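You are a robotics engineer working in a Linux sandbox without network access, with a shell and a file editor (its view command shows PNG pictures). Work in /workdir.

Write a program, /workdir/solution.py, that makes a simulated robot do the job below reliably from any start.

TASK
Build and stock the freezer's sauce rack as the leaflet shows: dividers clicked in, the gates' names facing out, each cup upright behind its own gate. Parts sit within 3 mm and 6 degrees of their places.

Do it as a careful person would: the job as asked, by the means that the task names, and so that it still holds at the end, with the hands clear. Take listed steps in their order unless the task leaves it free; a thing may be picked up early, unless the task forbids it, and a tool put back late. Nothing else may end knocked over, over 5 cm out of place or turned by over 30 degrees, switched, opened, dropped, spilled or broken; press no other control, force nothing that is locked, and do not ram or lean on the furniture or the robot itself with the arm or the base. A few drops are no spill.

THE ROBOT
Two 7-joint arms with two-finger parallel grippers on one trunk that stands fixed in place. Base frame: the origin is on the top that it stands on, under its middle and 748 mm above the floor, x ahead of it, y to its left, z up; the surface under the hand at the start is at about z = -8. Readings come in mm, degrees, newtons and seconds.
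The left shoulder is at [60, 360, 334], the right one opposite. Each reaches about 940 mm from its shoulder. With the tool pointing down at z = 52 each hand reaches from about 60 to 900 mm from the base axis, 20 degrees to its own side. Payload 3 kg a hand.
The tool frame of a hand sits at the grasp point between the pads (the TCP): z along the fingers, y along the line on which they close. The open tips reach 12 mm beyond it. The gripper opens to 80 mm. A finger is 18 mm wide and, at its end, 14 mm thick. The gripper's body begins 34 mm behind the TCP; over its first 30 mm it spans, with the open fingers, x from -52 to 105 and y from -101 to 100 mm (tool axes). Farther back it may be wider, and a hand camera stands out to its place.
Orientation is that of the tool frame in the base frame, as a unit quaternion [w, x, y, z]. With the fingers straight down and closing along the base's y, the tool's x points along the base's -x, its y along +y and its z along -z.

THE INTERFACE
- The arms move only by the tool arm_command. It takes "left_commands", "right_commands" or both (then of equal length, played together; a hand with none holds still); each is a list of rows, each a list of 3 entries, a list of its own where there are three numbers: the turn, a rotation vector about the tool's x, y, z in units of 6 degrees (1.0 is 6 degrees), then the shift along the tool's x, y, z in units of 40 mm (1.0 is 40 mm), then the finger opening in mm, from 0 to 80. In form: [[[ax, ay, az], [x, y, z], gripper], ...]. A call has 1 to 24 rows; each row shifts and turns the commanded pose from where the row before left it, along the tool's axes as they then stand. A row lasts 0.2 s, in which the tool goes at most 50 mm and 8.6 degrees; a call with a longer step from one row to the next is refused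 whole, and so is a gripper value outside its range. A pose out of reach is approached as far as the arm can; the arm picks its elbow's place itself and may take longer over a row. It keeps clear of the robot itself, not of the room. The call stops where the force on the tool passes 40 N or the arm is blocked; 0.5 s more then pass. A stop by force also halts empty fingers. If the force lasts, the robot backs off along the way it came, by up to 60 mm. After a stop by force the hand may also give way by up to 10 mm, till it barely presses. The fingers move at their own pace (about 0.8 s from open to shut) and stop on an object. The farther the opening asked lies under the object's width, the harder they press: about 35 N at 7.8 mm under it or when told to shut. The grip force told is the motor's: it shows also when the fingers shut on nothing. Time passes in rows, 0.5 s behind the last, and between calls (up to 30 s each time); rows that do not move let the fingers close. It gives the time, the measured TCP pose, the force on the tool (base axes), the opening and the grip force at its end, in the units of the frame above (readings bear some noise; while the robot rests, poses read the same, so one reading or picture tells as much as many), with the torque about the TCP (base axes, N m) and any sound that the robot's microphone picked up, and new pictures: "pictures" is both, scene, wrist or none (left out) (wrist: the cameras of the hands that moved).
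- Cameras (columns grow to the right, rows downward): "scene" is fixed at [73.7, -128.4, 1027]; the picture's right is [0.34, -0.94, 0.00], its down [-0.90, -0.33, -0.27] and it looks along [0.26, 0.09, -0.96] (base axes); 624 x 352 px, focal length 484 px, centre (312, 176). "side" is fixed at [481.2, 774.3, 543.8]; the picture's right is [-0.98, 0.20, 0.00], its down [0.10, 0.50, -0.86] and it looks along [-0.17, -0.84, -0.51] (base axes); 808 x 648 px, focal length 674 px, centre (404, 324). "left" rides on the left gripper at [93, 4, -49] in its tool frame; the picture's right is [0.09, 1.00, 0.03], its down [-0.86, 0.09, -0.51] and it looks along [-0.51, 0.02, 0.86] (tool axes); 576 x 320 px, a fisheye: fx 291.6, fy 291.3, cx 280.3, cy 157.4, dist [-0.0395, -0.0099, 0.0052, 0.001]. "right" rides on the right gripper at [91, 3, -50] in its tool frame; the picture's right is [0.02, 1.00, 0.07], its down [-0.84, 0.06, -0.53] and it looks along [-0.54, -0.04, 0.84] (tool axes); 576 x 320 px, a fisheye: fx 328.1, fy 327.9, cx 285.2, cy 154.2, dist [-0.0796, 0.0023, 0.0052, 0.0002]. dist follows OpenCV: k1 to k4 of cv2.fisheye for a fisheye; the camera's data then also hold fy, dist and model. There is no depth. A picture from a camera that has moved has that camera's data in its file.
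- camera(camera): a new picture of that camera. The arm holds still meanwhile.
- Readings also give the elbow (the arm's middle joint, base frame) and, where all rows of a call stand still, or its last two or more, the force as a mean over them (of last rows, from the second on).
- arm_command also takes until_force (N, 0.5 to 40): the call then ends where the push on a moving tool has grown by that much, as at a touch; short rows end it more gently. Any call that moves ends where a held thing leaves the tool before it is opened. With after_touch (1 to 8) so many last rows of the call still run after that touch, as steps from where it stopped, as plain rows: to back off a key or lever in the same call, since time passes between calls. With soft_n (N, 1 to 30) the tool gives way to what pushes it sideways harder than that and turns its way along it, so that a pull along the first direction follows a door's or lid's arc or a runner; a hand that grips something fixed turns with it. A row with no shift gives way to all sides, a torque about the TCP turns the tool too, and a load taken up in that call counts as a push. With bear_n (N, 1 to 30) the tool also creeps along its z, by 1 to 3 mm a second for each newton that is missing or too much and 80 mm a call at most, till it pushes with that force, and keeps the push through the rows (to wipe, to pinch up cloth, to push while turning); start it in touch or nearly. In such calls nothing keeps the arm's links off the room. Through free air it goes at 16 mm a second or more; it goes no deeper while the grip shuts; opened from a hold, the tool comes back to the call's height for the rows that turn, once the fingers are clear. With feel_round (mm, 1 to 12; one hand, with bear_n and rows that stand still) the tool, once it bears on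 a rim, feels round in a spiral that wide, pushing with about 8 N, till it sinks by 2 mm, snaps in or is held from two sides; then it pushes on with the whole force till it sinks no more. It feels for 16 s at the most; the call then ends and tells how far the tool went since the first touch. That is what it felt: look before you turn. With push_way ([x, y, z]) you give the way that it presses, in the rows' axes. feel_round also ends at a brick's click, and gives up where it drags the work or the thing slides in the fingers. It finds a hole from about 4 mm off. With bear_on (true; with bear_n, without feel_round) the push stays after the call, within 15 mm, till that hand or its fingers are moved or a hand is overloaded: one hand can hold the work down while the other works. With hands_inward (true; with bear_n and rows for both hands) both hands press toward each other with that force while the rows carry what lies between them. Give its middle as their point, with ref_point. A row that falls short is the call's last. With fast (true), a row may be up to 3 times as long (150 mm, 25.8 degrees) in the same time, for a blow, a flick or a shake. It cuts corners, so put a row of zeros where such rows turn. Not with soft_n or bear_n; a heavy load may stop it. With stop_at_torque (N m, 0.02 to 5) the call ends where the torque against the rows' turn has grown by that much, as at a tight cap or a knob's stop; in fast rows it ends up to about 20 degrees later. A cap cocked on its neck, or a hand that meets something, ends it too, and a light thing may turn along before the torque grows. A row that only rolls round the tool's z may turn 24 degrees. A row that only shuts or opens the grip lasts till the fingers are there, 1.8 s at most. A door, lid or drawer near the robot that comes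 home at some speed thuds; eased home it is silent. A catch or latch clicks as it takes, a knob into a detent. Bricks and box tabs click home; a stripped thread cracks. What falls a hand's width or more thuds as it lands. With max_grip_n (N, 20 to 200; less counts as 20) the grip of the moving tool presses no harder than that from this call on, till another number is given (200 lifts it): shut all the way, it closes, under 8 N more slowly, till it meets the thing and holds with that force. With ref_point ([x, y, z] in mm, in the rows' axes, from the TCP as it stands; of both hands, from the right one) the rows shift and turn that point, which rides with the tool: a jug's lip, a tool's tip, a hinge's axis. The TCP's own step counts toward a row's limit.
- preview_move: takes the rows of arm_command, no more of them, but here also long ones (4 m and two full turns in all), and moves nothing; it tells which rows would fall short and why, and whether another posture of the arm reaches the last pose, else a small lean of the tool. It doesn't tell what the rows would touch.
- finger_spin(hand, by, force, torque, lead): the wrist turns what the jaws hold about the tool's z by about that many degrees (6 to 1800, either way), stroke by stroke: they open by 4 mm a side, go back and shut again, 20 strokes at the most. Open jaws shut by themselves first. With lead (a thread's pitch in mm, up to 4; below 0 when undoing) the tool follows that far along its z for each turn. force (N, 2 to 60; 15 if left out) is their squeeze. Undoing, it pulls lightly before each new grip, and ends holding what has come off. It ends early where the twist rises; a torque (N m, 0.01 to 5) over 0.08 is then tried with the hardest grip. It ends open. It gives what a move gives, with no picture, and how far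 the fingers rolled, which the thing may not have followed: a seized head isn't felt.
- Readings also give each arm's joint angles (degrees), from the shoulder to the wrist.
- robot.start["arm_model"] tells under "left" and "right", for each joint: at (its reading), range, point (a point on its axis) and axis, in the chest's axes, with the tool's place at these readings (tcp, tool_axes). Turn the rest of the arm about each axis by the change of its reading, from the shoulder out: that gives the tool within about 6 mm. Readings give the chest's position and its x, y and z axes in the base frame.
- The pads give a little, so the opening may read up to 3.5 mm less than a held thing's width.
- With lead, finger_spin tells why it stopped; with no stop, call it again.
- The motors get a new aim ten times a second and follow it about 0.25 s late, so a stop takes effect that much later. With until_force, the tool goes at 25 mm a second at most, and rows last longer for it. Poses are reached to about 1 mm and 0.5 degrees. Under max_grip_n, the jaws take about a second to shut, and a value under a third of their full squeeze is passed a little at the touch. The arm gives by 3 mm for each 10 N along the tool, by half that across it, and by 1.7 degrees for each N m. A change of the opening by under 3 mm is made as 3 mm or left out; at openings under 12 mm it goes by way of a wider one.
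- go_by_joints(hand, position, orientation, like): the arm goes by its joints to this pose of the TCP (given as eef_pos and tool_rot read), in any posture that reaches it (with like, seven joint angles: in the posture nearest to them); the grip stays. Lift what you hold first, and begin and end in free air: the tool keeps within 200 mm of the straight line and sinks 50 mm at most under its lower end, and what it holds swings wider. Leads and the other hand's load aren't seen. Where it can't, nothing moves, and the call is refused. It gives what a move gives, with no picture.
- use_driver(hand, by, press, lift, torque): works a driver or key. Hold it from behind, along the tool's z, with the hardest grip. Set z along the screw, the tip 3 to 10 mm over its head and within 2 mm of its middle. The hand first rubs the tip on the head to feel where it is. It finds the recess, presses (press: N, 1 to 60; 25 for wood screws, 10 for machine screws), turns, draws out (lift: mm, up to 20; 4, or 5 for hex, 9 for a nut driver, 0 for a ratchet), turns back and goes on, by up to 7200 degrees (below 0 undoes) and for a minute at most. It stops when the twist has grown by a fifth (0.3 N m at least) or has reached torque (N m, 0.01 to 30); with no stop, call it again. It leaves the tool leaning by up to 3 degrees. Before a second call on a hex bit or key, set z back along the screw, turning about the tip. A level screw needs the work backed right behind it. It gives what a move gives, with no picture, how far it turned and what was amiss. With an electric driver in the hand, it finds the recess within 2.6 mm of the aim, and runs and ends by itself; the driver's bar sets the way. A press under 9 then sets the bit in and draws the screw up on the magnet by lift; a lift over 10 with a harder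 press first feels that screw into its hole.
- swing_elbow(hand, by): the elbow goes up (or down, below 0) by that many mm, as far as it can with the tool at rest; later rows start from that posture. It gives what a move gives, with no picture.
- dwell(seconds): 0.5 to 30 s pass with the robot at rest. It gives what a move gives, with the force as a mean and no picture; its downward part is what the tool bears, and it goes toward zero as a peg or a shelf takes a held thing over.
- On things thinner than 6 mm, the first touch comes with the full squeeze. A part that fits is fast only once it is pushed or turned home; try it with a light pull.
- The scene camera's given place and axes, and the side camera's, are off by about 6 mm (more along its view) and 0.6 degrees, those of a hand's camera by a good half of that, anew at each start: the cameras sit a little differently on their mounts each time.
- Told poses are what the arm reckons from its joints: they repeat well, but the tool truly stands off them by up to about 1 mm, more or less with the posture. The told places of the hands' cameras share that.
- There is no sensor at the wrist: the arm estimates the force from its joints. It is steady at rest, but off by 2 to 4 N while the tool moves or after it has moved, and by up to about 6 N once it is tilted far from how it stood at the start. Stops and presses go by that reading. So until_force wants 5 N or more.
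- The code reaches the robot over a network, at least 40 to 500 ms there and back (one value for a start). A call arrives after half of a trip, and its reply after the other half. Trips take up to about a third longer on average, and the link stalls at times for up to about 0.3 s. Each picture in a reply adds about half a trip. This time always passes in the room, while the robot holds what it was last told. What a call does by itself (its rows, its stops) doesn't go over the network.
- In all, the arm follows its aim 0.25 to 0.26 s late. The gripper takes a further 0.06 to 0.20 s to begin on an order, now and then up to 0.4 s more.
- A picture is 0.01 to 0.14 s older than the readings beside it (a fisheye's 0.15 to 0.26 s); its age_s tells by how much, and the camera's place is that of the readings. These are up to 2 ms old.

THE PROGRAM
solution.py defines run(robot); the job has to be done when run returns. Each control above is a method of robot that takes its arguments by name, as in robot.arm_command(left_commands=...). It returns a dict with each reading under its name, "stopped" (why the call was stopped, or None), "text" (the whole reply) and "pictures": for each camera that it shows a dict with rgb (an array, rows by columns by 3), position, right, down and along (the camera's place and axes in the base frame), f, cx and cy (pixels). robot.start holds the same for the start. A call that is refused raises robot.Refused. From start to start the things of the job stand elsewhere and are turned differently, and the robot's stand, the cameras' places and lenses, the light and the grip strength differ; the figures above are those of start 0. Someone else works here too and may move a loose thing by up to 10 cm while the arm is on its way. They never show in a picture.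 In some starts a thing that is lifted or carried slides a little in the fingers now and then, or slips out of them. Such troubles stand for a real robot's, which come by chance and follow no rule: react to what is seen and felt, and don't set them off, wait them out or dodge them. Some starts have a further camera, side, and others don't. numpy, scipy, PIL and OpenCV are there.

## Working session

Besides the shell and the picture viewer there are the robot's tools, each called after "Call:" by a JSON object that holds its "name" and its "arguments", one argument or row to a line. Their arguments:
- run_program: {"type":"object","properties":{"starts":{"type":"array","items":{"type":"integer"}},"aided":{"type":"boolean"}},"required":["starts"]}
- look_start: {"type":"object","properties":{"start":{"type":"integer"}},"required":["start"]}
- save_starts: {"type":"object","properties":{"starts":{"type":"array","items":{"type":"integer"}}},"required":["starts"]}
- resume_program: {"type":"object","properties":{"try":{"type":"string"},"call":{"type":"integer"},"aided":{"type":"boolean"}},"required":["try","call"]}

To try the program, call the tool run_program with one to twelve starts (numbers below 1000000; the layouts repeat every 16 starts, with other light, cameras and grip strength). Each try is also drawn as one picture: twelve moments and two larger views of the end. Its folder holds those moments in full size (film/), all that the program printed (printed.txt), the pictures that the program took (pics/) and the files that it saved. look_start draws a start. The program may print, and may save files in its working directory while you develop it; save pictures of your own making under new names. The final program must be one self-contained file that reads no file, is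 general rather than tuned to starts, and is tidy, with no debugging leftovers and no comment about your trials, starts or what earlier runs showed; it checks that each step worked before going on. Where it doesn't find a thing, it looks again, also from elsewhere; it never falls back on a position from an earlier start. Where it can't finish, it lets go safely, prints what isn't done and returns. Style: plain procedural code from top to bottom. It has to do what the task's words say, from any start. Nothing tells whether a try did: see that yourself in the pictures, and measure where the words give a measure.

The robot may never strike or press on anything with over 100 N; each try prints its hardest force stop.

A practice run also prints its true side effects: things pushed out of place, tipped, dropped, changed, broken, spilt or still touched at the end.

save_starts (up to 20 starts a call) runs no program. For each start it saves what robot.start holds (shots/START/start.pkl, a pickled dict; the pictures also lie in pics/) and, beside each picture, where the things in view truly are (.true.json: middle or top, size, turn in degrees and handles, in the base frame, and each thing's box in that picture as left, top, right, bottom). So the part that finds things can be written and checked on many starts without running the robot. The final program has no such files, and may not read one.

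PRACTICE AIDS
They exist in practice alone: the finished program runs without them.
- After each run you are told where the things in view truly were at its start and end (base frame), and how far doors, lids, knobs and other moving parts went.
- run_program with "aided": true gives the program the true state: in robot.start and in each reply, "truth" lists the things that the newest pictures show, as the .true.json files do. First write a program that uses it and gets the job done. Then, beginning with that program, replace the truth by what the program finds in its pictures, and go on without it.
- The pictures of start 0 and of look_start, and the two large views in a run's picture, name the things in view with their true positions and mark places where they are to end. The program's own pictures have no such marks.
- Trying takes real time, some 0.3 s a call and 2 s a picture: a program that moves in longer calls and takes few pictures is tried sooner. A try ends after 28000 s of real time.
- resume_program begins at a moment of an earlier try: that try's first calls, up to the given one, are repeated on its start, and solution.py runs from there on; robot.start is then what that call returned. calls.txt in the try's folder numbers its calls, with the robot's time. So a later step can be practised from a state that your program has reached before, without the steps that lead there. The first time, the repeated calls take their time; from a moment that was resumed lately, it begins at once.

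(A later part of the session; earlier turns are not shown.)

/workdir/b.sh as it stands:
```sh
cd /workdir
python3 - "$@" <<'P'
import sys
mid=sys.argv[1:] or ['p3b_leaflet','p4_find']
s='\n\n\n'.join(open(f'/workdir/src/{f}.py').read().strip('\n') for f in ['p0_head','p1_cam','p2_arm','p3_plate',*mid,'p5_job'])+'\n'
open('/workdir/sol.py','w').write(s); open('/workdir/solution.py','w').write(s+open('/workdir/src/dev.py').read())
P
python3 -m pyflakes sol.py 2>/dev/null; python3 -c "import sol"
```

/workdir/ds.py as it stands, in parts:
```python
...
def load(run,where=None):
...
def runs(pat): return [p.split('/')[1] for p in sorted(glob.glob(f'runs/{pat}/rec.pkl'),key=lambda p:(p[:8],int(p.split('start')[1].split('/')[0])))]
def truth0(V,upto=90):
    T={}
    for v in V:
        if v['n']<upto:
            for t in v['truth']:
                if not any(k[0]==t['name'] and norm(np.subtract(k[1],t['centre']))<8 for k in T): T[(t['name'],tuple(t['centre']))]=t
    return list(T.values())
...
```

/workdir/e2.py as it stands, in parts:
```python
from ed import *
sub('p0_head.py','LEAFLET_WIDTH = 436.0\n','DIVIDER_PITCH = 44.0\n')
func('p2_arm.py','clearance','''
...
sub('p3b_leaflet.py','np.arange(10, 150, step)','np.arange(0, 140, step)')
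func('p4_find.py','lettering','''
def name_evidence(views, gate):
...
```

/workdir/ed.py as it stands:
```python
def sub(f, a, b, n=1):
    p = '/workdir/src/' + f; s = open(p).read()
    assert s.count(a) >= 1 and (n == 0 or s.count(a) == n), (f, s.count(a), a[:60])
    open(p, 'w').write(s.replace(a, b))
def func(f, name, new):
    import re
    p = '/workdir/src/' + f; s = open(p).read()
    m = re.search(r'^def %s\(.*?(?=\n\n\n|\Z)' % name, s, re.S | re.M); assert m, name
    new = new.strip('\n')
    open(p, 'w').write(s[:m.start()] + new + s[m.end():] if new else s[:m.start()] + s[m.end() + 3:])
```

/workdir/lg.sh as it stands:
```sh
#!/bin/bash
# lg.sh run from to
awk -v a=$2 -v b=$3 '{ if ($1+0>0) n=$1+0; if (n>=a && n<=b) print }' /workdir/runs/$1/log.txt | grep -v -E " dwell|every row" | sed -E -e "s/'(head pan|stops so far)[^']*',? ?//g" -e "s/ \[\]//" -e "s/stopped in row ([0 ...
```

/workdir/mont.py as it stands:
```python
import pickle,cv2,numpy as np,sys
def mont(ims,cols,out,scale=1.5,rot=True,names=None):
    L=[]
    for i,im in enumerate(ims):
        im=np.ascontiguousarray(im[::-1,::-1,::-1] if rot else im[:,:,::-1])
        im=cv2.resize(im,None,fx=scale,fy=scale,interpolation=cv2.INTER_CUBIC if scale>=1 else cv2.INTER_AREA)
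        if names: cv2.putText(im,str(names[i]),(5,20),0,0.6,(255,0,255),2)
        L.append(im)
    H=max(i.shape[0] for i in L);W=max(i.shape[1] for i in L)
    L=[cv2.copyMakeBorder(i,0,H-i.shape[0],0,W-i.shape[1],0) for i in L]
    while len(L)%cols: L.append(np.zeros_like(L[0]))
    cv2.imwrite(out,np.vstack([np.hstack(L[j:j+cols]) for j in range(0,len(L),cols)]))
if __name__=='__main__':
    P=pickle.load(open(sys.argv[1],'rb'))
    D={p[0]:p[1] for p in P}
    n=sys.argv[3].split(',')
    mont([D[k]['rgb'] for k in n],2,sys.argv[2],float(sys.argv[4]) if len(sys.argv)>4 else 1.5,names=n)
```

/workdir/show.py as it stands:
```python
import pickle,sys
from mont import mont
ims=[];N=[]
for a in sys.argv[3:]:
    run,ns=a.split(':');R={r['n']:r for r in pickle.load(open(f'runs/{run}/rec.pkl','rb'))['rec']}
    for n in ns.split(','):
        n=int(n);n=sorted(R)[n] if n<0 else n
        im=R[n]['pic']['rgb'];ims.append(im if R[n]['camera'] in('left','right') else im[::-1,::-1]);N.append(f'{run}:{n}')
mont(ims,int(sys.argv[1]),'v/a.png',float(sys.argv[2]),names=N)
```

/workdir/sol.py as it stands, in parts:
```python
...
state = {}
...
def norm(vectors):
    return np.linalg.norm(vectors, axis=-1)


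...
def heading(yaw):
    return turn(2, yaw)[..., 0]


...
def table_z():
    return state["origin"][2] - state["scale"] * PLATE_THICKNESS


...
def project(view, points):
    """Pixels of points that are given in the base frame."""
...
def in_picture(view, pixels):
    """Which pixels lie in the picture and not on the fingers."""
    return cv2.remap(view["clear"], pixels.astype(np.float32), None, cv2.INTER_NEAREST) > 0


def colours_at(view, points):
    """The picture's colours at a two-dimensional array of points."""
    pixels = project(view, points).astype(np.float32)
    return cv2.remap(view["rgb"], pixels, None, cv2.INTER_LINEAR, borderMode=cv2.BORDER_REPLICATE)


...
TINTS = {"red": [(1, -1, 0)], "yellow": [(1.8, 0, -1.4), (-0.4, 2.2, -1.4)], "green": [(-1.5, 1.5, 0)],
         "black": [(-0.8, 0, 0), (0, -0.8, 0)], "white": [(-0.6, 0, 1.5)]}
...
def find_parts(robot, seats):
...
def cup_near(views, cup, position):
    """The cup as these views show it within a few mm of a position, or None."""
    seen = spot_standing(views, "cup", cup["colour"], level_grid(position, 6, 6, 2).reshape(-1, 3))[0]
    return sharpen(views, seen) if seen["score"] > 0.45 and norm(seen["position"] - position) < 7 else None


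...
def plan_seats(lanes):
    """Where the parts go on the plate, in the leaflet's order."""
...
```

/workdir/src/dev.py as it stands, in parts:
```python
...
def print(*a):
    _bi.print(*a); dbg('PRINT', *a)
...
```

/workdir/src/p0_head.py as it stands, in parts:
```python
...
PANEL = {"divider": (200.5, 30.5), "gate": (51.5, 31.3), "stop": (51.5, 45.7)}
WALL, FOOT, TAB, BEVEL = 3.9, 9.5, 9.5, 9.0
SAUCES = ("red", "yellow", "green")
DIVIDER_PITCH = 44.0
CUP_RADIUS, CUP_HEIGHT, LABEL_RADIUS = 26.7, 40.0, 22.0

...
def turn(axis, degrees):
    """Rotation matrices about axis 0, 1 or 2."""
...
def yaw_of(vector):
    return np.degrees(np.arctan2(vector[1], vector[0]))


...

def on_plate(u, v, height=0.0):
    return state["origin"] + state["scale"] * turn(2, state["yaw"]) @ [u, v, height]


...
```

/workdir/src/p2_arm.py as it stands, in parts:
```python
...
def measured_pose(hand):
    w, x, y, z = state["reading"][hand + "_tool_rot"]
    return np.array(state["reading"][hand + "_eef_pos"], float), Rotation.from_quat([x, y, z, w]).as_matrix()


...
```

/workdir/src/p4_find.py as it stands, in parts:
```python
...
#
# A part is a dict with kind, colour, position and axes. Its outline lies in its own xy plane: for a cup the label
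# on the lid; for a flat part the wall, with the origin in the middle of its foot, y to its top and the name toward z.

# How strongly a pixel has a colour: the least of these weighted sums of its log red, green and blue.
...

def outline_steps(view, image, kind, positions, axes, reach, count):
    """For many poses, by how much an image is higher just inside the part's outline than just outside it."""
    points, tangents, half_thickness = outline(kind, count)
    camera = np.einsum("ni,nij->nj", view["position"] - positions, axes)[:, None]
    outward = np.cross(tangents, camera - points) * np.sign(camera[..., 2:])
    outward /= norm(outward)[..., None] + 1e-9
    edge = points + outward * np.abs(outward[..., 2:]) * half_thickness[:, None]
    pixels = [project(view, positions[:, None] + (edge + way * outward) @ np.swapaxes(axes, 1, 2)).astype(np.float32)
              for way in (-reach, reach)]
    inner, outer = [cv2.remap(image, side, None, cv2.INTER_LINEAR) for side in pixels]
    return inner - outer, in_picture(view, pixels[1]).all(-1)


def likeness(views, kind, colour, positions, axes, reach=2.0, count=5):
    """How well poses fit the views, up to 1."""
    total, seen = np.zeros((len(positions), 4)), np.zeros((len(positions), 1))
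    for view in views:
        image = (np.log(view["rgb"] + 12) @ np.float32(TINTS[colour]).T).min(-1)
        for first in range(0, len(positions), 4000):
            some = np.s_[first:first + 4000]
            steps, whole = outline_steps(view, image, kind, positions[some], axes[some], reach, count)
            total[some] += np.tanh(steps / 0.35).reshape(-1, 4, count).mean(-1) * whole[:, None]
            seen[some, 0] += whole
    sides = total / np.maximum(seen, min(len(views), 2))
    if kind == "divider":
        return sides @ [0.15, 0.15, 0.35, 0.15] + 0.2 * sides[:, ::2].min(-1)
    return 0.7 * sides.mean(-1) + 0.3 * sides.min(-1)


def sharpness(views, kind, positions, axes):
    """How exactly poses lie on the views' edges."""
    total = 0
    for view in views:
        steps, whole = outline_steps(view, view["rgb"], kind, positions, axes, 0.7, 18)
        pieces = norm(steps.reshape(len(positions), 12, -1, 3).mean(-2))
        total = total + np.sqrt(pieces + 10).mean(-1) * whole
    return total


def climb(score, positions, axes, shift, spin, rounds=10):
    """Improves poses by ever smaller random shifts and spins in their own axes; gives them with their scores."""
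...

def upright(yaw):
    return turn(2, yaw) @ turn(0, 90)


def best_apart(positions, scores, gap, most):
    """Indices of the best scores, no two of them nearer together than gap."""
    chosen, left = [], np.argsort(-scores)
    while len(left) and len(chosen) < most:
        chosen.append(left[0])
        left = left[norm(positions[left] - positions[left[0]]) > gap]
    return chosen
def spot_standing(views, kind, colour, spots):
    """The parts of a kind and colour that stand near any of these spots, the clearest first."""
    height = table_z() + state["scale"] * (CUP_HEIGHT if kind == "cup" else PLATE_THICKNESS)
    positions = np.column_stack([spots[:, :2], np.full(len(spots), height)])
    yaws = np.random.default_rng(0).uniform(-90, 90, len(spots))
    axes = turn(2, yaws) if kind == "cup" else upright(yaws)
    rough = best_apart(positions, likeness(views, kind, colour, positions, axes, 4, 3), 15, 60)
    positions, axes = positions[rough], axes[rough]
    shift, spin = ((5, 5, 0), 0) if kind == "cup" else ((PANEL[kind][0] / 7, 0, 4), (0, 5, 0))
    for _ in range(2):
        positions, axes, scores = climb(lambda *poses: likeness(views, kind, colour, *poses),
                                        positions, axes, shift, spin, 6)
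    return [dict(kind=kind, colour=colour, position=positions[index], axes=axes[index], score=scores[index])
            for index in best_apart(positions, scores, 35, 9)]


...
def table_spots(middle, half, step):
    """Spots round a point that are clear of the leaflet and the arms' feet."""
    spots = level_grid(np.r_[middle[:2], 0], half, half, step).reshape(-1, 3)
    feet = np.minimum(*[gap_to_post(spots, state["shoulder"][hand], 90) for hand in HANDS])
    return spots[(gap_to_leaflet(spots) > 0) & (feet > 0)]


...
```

```bash
cd /workdir && W=105 ./lg.sh 013_start7 597 602;  W=105 ./lg.sh 013_start7 517 528; W=105 ./lg.sh 013_start15 428 433;  W=105 ./lg.sh 013_start4 466 470; W=105 ./lg.sh 013_start4 633 640; python3 show.py 3 1 013_start4:485,488,503 013_start11:347,350,365 013_start7:516,530,597
```

```text
597 camera right home_in_on_cup
598 952.8 arm r rise [151.9,-479.5,110.7] F [-0.6,0.3,-2.7] o 60.5 0.1 
599 953.9 arm r approach [152.2,-479.6,110.5] F [-0.8,0.3,-2.6] o 79.9 0.1 
600 955.5 go_ r approach [235.9,-473.1,246.3] F [-0.5,-1.2,-0.8] o 79.9 0.0 
602 camera right look
517 819.6 arm r pick_up [285.7,-460.4,39.1] F [-1.1,1.8,0.5] o 60.9 0.0 
518 821.1 arm r pick_up [285.8,-460.7,39.2] F [-1.1,1.6,1.0] o 49.6 18.9 
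519 822.5 arm r pick_up [285.8,-460.2,54.3] F [-0.4,1.6,-0.1] o 49.6 18.6 
520 824.2 arm r rise [285.3,-460.2,117.7] F [0.6,1.0,-1.2] o 49.6 19.0 
521 827.2 go_ r approach [723.0,-382.8,373.3] F [-0.1,-1.7,3.6] o 49.6 18.3 
522 829.3 go_ r approach [538.0,-252.7,122.8] F [-0.7,-0.6,1.8] o 49.6 17.9 
523 831.3 go_ r approach [325.9,-151.8,117.6] F [-1.6,1.7,-0.7] o 49.6 19.1 
525 832.3 arm r lower_till_touch [325.9,-152.0,100.7] F [-0.1,0.7,0.0] o 49.6 18.6 
526 836.4 arm r lower_till_touch [325.9,-151.9,52.0] F [0.9,0.6,0.3] o 49.6 18.5 
527 837.5 arm r set_down [325.9,-151.9,52.1] F [0.5,0.6,1.2] o 57.5 0.0 
528 839.2 arm r rise [326.1,-151.9,118.1] F [-0.1,0.8,0.9] o 57.5 0.0 
428 719.6 arm r pick_up [390.3,-361.1,43.6] F [-1.4,0.5,-0.4] o 63.0 0.1 
429 721.4 arm r pick_up [390.2,-361.1,43.7] F [-1.5,0.1,0.2] o 51.5 18.0 
430 723.0 arm r pick_up [389.8,-361.1,58.2] F [-2.2,-0.6,-1.3] o 51.5 18.0 
431 724.5 arm r rise [389.7,-360.7,105.2] F [-0.5,-1.1,0.5] o 39.2 0.0 ['stopped in row 4 (right hand): t
432 726.2 arm r approach [389.5,-360.7,105.0] F [-1.6,-0.9,0.6] o 80.0 0.0 
433 728.8 go_ r approach [434.7,-353.4,253.6] F [-1.7,0.2,-1.0] o 80.0 0.1 
466 821.3 arm r pick_up [394.8,-214.2,36.3] F [-0.2,0.3,-0.5] o 62.6 0.0 
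467 823.1 arm r pick_up [394.8,-214.2,36.4] F [0.0,0.3,-0.2] o 51.5 17.8 
468 824.7 arm r pick_up [394.4,-214.2,50.9] F [-0.5,0.0,-2.4] o 51.5 18.0 
469 826.4 arm r rise [394.5,-214.1,116.7] F [-1.1,0.2,-2.4] o 43.0 0.1 ['stopped in row 5 (right hand): t
470 827.9 arm r approach [394.5,-214.1,117.0] F [-1.3,0.8,-2.0] o 79.7 0.1 
633 1203.5 arm r pick_up [393.2,-216.7,36.7] F [-1.0,1.1,-1.3] o 62.7 0.0 
634 1205.5 arm r pick_up [393.3,-216.7,36.8] F [-0.3,0.6,-1.5] o 51.7 17.7 
635 1207.1 arm r pick_up [392.9,-216.8,50.8] F [-0.9,0.5,-2.1] o 51.7 18.3 
636 1208.9 arm r rise [393.0,-217.4,117.1] F [-0.4,0.7,-0.9] o 51.7 17.8 
637 1211.1 go_ r approach [329.2,-92.5,116.5] F [-1.4,0.6,-0.4] o 38.6 0.1 ['stopped (right hand): the he
638 1213.1 go_ r approach [289.3,-49.1,117.1] F [-0.8,0.1,-0.3] o 0.0 16.6 
640 1216.5 go_ r park [456.3,-414.6,377.3] F [0.2,0.6,-1.5] o 0.0 16.5 
```

View /workdir/v/a.png

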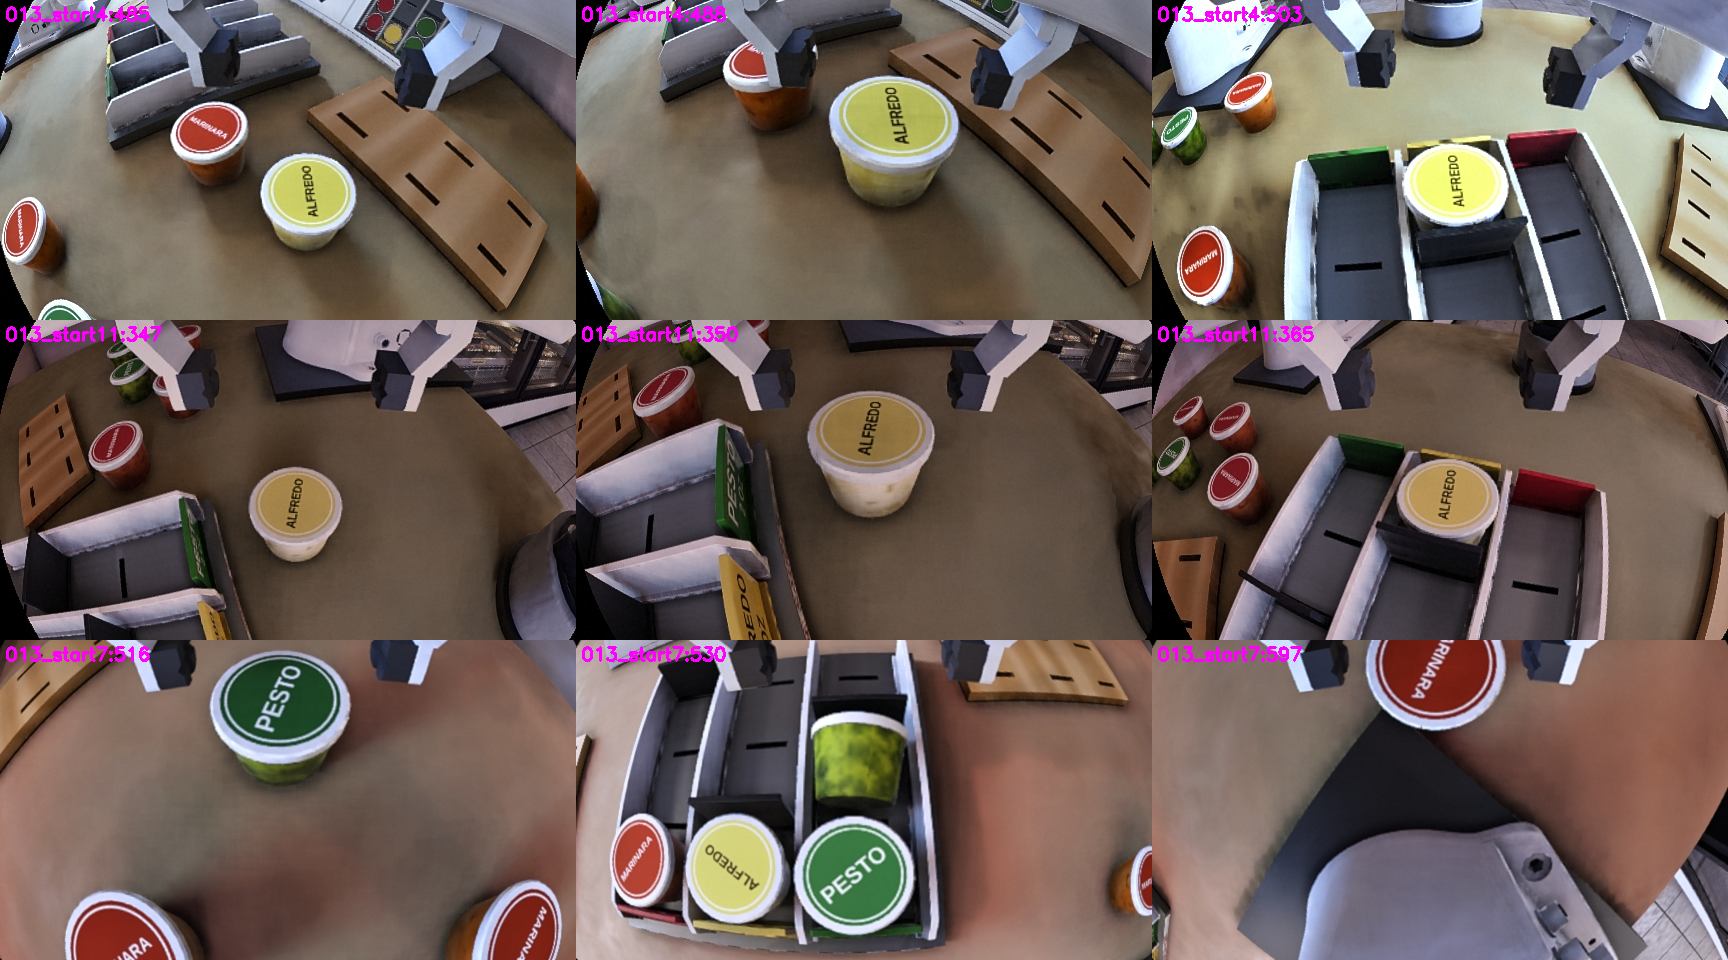

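```bash
cd /workdir && cat > t13.py <<'E'
from ds import *
import sys
# radial colour profile of lids
for r,n in (('013_start4',488),('013_start11',350),('013_start15',525),('013_start10',584),('013_start1',409),('013_start7',516)):
    v=[v for v in load(r) if v['n']==n][0];tcp=np.array(v['reading'][v['camera']+'_eef_pos']);t=min(v['truth'],key=lambda t:norm((t['centre']-tcp)[:2]))
    c=np.r_[t['centre'][:2],table_z()+40*state['scale']];R=np.arange(16,31,1.)
    col=np.median(colours_at(v,c+state['scale']*R[:,None,None]*heading(np.arange(0,360,5))),axis=1)
    L=np.log(col+12);print(r,t['name'][:3],((L@np.float32(TINTS[t['name'].split()[0]]).T).min(-1)*10).round().astype(int),(L@[1,0,-1]*10).round().astype(int),col[[2,8,13]].astype(int).tolist())
E
python3 t13.py; cat > t14.py <<'E'
from ds import *
import sol,sys
# replays find_parts on recorded views
r=sys.argv[1];V=load(r);T=truth0(V,120);it=iter([v for v in V if 'find_parts' in v['where']])
sol.look=lambda *a:[next(it)]
def err(p):
    t=min([t for t in T if t['name'].endswith(p['kind']) and t['name'].startswith(p['colour'])],key=lambda t:norm((t['centre']-p['position'])[:2]));return f"{p['colour'][0]}{p['kind'][0]}:{p['score']:.2f}/{norm((t['centre']-p['position'])[:2]):.1f}"
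for f in ('survey','measure_short_parts','measure_dividers'):
    def w(*a,f=f,g=getattr(sol,f)):
        o=g(*a);print(f,*map(err,o));return o
    setattr(sol,f,w)
sol.find_parts(None,plan_seats([('red',3),('yellow',1),('green',2)]))
E
python3 t14.py 013_start4; for s in 1 4 5 7 10 11 13 14 15; do echo $s $(grep camera runs/013_start$s/log.txt | awk '{print $4}' | grep -o -E "read_leaflet|find_plate|calibrate|survey|face_by|measure_short|measure_div" | sort | uniq -c); done
```

```text
013_start4 yel [30 30 30 29 26 24 24 22 19 19 20 18 19 20 20] [ 6  6  6  6  3  2  2  0 -2 -2 -1  0  3  3  3] [[183, 186, 92], [197, 209, 234], [83, 71, 57]]
013_start11 yel [26 26 26 26 23 22 23 20 19 19 18 18 18 19 19] [7 7 7 7 4 3 5 2 1 0 1 4 4 4 4] [[145, 116, 64], [152, 137, 144], [72, 56, 43]]
013_start15 yel [31 31 31 30 25 24 24 22 18 18 18 18 17 17 15] [ 9  9  8  8  4  4  3  1 -1 -1 -1  0  0  0 -1] [[138, 131, 53], [145, 151, 170], [56, 59, 54]]
013_start10 yel [31 31 31 30 26 24 23 23 20 20 20 19 20 22 22] [11 11 11 10  7  6  5  3  1  1  1  2  4  6  6] [[161, 126, 46], [164, 150, 152], [77, 62, 38]]
013_start1 red [13 13 13 13  6  3 10  3  0  0  0  1  1  1  1] [12 12 12 12  5  2  8  2  0  0  1  3  4  4  4] [[126, 24, 28], [206, 203, 212], [111, 95, 71]]
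013_start7 gre [11 11 11 11  4  2  6  2  1  1  0 -2 -2 -2 -2] [-2 -2 -2 -2 -2 -1 -3 -2 -2 -2 -1  2  3  3  3] [[25, 66, 35], [186, 194, 229], [118, 100, 88]]
survey wd:0.98/1.0 wd:0.91/1.9 wd:0.89/1.5 wd:0.71/10.6 rg:0.96/0.9 yg:0.85/1.6 gg:0.47/1.0 bs:0.99/0.2 bs:0.99/1.1 bs:0.98/0.1 yc:0.90/0.2 gc:0.84/1.5 gc:0.82/1.3 rc:0.89/0.2 rc:0.88/0.9 rc:0.87/0.4
measure_short_parts rg:0.92/0.1 yg:0.80/1.2 gg:0.97/0.6 bs:0.98/0.4 bs:0.98/1.0 bs:0.82/1.7
measure_dividers wd:0.98/1.2 wd:0.98/1.1 wd:0.98/0.9 wd:0.98/0.9
1 12 calibrate 1 face_by 1 find_plate 3 measure_div 4 measure_short 5 read_leaflet 8 survey
4 12 calibrate 1 find_plate 7 measure_div 9 measure_short 5 read_leaflet 24 survey
5 12 calibrate 1 find_plate 3 measure_div 3 measure_short 5 read_leaflet 8 survey
7 12 calibrate 1 find_plate 3 measure_div 3 measure_short 5 read_leaflet 8 survey
10 12 calibrate 1 find_plate 3 measure_div 3 measure_short 5 read_leaflet 8 survey
11 12 calibrate 1 face_by 1 find_plate 2 measure_div 4 measure_short 5 read_leaflet 8 survey
13 12 calibrate 1 find_plate 3 measure_div 3 measure_short 12 read_leaflet 8 survey
14 12 calibrate 1 find_plate 3 measure_div 3 measure_short 5 read_leaflet 8 survey
15 12 calibrate 2 face_by 1 find_plate 3 measure_div 5 measure_short 5 read_leaflet 8 survey
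```

```bash
cd /workdir && grep camera runs/013_start4/log.txt | awk '$1>638{printf $1" "}' | cut -c1-40; python3 show.py 3 1.1 013_start5:161,166,170 013_start4:$(grep camera runs/013_start4/log.txt | awk '$1>638{print $1}' | head -3 | paste -sd,)
```

```text
644 647 652 655 658 661 664 668 672 676 
```

View /workdir/v/a.png

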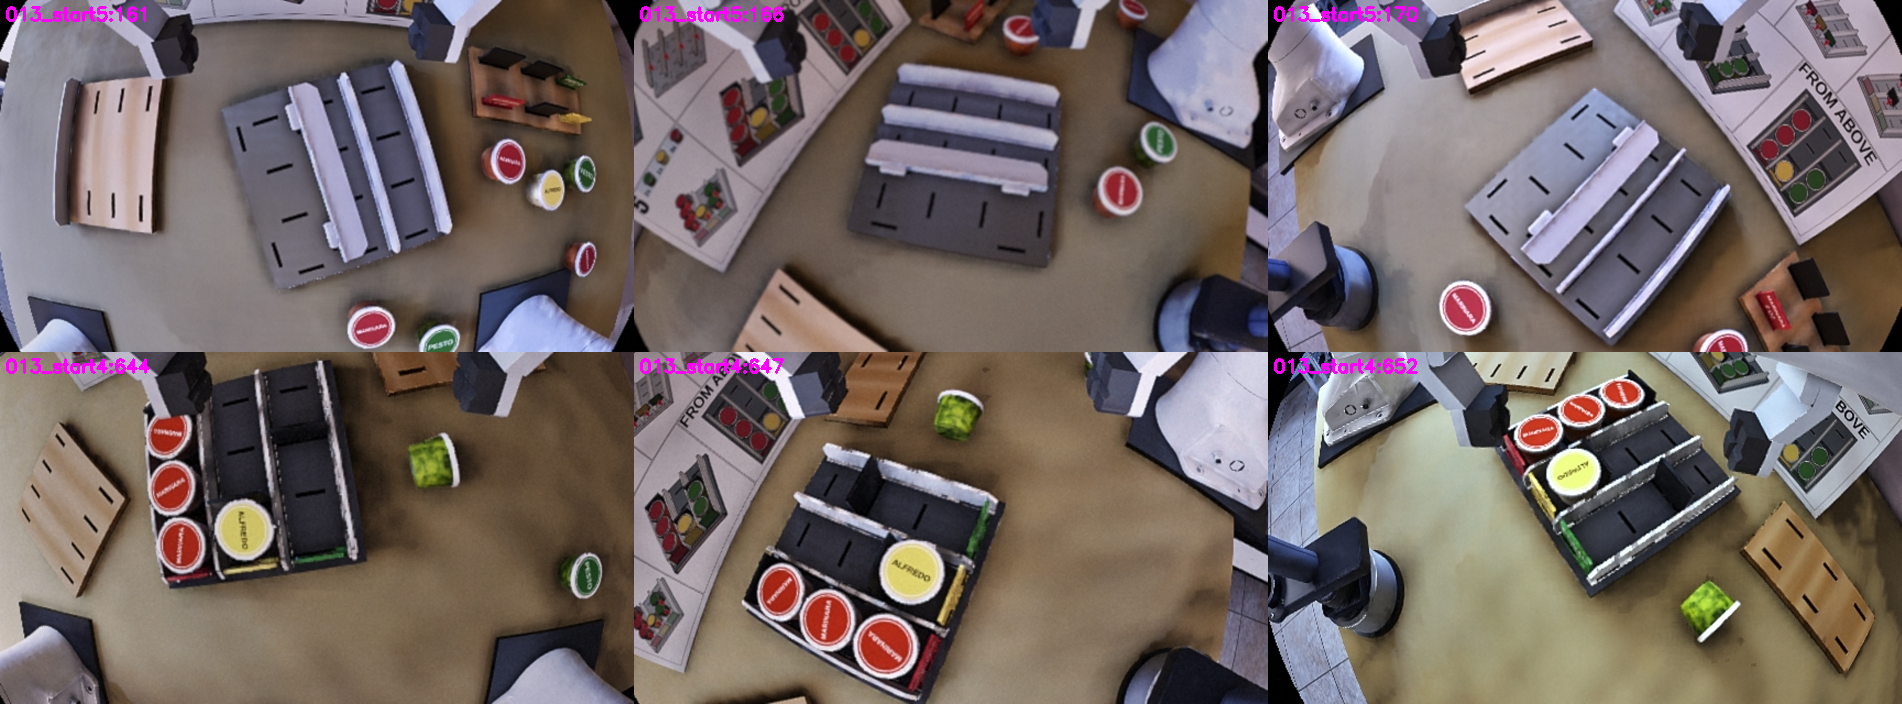

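```bash
cd /workdir && cp -r src src_v2 && python3 - <<'E'
from ed import *
f='p4_find.py'
sub('p0_head.py','WALL, FOOT, TAB, BEVEL = 3.9, 9.5, 9.5, 9.0','WALL, FOOT, TAB, TAB_LENGTH, BEVEL = 3.9, 9.5, 9.5, 26.0, 9.0\nTAB_PLACE = {"divider": 66.8, "gate": 0.0, "stop": 0.0}')
sub('p0_head.py','CUP_RADIUS, CUP_HEIGHT, LABEL_RADIUS = 26.7, 40.0, 22.0','CUP_RADIUS, CUP_HEIGHT, LID_HEIGHT, LABEL_RADIUS = 26.7, 40.0, 6.0, 21.2')
sub(f,'''# A part is a dict with kind, colour, position and axes. Its outline lies in its own xy plane: for a cup the label
# on the lid; for a flat part the wall, with the origin in the middle of its foot, y to its top and the name toward z.
''','''# A part is a dict with kind, colour, position and axes; y points to its top. A cup's origin is the middle of its
# lid. A flat part's is the middle of its foot, with x along it and z out of the face that bears the name.
# A cup is known by its label, or (as shape "tub") by the sauce under the lid.
''')
func(f,'outline','''
def tub_radius(depth):
    return 25.0 - 0.1 * depth


def over_tab(kind, x):
    return np.abs(np.abs(x) - TAB_PLACE[kind]) < TAB_LENGTH / 2


def outline(shape, count):
    """Points and tangents, count on each of the outline's four sides, and half the thickness at each."""
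    part = (np.arange(4 * count) + 0.5) / count
    if shape == "cup":
        return LABEL_RADIUS * heading(90 * part), heading(90 * part + 90), np.zeros(len(part))
    if shape == "tub":
        right = [(16, -CUP_HEIGHT), (tub_radius(38), -38), (tub_radius(12), -12), (20, -LID_HEIGHT)]
    else:
        length, height = PANEL[shape]
        half, bevel = length / 2, BEVEL * (shape == "divider")
        right = [(half - 2, 0), (half, 3), (half, height - bevel), (half - bevel - 2, height)]
    corners = np.array([(x, y, 0) for x, y in right] + [(-x, y, 0) for x, y in right[::-1]])
    side = part.astype(int)
    spans = corners[2 * side] - corners[2 * side - 1]
    points = corners[2 * side - 1] + spans * (part - side)[:, None]
    half_thickness = np.where(side == 0, FOOT, WALL) / 2
    if shape == "tub":
        bulge = np.sqrt(np.abs(tub_radius(-points[:, 1]) ** 2 - points[:, 0] ** 2))
        points[:, 2], half_thickness = bulge * (side == 2), bulge * (side == 0)
    return points, spans / norm(spans)[:, None], half_thickness
''')
func(f,'outline_steps','''
def outline_steps(view, image, shape, positions, axes, reach, count):
    """For many poses, by how much an image is higher just inside the outline than just outside; and where it shows."""
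    points, tangents, half_thickness = outline(shape, count)
    sight = view["position"] - positions
    if shape == "cup":
        axes = axes @ turn(0, -90)
    elif shape == "tub":
        x, _, z = np.einsum("ni,nij->jn", sight, axes)
        axes = axes @ turn(1, np.degrees(np.arctan2(x, z)))
    else:
        bare_tab = over_tab(shape, points[:, 0]) & (points[:, 1] == 0) & ~stands(axes)[:, None]
        points = points - bare_tab[..., None] * [0, TAB, 0]
    points = state["scale"] * points
    camera = np.einsum("ni,nij->nj", sight, axes)[:, None]
    outward = np.cross(tangents, camera - points) * np.sign(camera[..., 2:])
    outward /= norm(outward)[..., None] + 1e-9
    edge = points + outward * np.abs(outward[..., 2:]) * half_thickness[:, None]
    pixels = [project(view, positions[:, None] + (edge + way * outward) @ np.swapaxes(axes, 1, 2)).astype(np.float32)
              for way in (-reach, reach)]
    inner, outer = [cv2.remap(image, side, None, cv2.INTER_LINEAR) for side in pixels]
    return inner - outer, in_picture(view, pixels[0]) & in_picture(view, pixels[1])


def tint(view, colour):
    return (np.log(view["rgb"] + 12) @ np.float32(TINTS[colour]).T).min(-1)
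''')
func(f,'likeness','''
def likeness(views, shape, colour, positions, axes, reach=2.0, count=5, contrast=0.35):
    """How well poses fit the views, up to 1. What no view shows of an outline counts as 0.25."""
    total, seen = np.zeros((2, len(positions), 4))
    for view in views:
        image = tint(view, colour)
        for first in range(0, len(positions), 4000):
            some = np.s_[first:first + 4000]
            steps, shown = outline_steps(view, image, shape, positions[some], axes[some], reach, count)
            total[some] += (np.tanh(steps / contrast) * shown).reshape(-1, 4, count).mean(-1)
            seen[some] += shown.reshape(-1, 4, count).mean(-1)
    missing = np.maximum(0, np.clip(len(views), 1, 2) - seen)
    sides = (total + 0.25 * missing) / (seen + missing)
    if shape == "divider":
        return sides @ [0.15, 0.15, 0.35, 0.15] + 0.2 * sides[:, ::2].min(-1)
    return 0.7 * sides.mean(-1) + 0.3 * sides.min(-1)
''')
sub(f,'''        steps, whole = outline_steps(view, view["rgb"], kind, positions, axes, 0.7, 18)
        pieces = norm(steps.reshape(len(positions), 12, -1, 3).mean(-2))
        total = total + np.sqrt(pieces + 10).mean(-1) * whole
''','''        steps, shown = outline_steps(view, view["rgb"], kind, positions, axes, 0.7, 18)
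        pieces = norm((steps * shown[..., None]).reshape(len(positions), 12, -1, 3).mean(-2))
        total = total + np.sqrt(pieces + 10).mean(-1)
''')
sub(f,'    total = 0\n','    total = np.zeros(len(positions))\n')
func(f,'upright','')
sub('p0_head.py','def on_plate(','''def upright(yaw):
    """The axes of a part that stands along a heading."""
    return turn(2, yaw) @ turn(0, 90)


def stands(axes):
    return axes[..., 2, 1] > 0.975


def on_plate(''')
sub(f,'''    yaws = np.random.default_rng(0).uniform(-90, 90, len(spots))
    axes = turn(2, yaws) if kind == "cup" else upright(yaws)
''','''    axes = upright(np.random.default_rng(0).uniform(-90, 90, len(spots)))
''')
sub(f,'((5, 5, 0), 0)','((5, 0, 5), 0)')
func(f,'sharpen','''
def spot_anyhow(views, shape, colour, middle, half):
    """Position, axes and score of the best fit round a point, however the part lies."""
    random = np.random.default_rng(0)
    spots = table_spots(middle, half, half / 170)
    spots[:, 2] = table_z() + random.uniform(0, 60, len(spots))
    glow = np.zeros(len(spots))
    for view in views:
        image = tint(view, colour)
        image = np.maximum(image - cv2.blur(image, (150, 150)), 0) * view["clear"]
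        columns, rows = np.clip(project(view, spots).astype(int), 0, np.array(image.shape[::-1]) - 1).T
        glow += np.sqrt(cv2.GaussianBlur(image, None, 5)[rows, columns])
    centres = np.repeat(spots[np.argsort(-glow)[:4000]], 60, axis=0)
    yaw, tilt, spin = random.uniform(0, 1, (3, len(centres)))
    axes = turn(2, 360 * yaw) @ turn(0, 90 * tilt ** 3) @ turn(2, 360 * spin) @ turn(0, 90 * (shape == "cup"))
    positions = centres - state["scale"] * axes[:, :, 1] * outline(shape, 1)[0][::2, 1].mean()
    scores = likeness(views, shape, colour, positions, axes, 4, 3)
    size = 3 if shape == "divider" else 1
    for most in (80, 30, 10):
        best = best_apart(positions, scores, 8, most)
        positions, axes, scores = climb(lambda *poses: likeness(views, shape, colour, *poses, 2.5, 7),
                                        positions[best], axes[best], (3 * size, 3, 3), (10, 8 / size, 8 / size), 7)
    return dict(position=positions[scores.argmax()], axes=axes[scores.argmax()], score=scores.max(), shape=shape)


def sharpen(views, part):
    """The part with its pose fitted closely to the edges in these views."""
    shape, pose = part.get("shape", part["kind"]), (part["position"][None], part["axes"][None])
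    if not stands(part["axes"]) or part["kind"] == "cup":
        freedom = ((1.5, 0, 1.5), 0) if stands(part["axes"]) else (1, (3, 1.5, 1.5))
        positions, axes, _ = climb(lambda *poses: likeness(views, shape, part["colour"], *poses, 2, 12, 1),
                                   *pose, *freedom, 20)
    else:
        positions, axes, _ = climb(lambda *poses: sharpness(views, shape, *poses),
                                   *pose, (1.5, 0.5, 0.7), (0, 75 / PANEL[shape][0], 0), 12)
    return dict(part, position=positions[0], axes=axes[0])
''')
E
./b.sh; cat > t13.py <<'E'
from ds import *
E={}
for r in runs('013*'):
    V=[v for v in load(r) if v['where'].startswith('home_in')]
    for a,b in zip(V,V[1:]):
        if b['n']-a['n']!=3: continue
        h=b['camera'];state['reading']=b['reading'];tcp,ax=measured_pose(h);t=min(b['truth'],key=lambda t:norm((t['centre']-tcp)[:2]))
        c=np.r_[t['centre'][:2],table_z()+40*state['scale']];col=t['name'].split()[0];lean=round(-np.degrees(np.arcsin(ax[2,0])))
        cup=dict(kind='cup',colour=col);S=[cup_near(vs,cup,c+[2,-1,0]) for vs in ([a],[b],[a,b])]
        if None in S: print(r,b['n'],lean,[s is None for s in S]);continue
        E.setdefault((col=='yellow',lean),[]).append(np.r_[np.ravel([((s['position']-c)@turn(2,yaw_of(-ax[:,0])))[:2] for s in S]),10*S[1]['score']])
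for k,e in sorted(E.items()): e=np.array(e);print(k,len(e),'mean',e.mean(0),'sd',e.std(0),'max',np.abs(e).max(0)[4:6],e[:,-1].min())
E
python3 t13.py
```

```text
(False, -45) 11 mean [-0.1  0.2 -0.2  0.5 -0.1  0.2  6.5] sd [0.3 0.4 0.3 0.7 0.2 0.3 0.5] max [0.6 0.5] 5.896816167235373
(False, -10) 8 mean [0.3 0.3 0.3 0.3 0.3 0.3 9.9] sd [0.4 0.4 0.5 0.4 0.5 0.4 0.1] max [1.  0.6] 9.677074328064917
(False, 0) 25 mean [ 0.   0.3  0.1  0.3  0.   0.3 10. ] sd [0.4 0.5 0.5 0.5 0.4 0.5 0. ] max [0.9 1.5] 9.801411032676697
(False, 18) 8 mean [ 0.2 -0.   0.   0.   0.2 -0.   9.7] sd [0.7 0.5 1.3 0.4 0.7 0.4 0.3] max [1.4 0.7] 9.209416761994362
(True, -25) 1 mean [ 0.1 -0.   0.4 -0.2  0.2 -0.1 10. ] sd [0. 0. 0. 0. 0. 0. 0.] max [0.2 0.1] 9.952816620469093
(True, -10) 1 mean [ 0.6 -0.3  0.8 -0.   0.7 -0.2  9.9] sd [0. 0. 0. 0. 0. 0. 0.] max [0.7 0.2] 9.924217388033867
(True, 0) 5 mean [0.1 0.4 0.2 0.5 0.1 0.5 9.9] sd [0.5 0.5 0.3 0.5 0.4 0.5 0.2] max [0.7 1.1] 9.566724315285683
(True, 18) 21 mean [ 0.2  0.1  0.4  0.1  0.2  0.1 10. ] sd [0.5 0.4 0.5 0.3 0.5 0.4 0. ] max [1.2 0.8] 9.861602991819382
```

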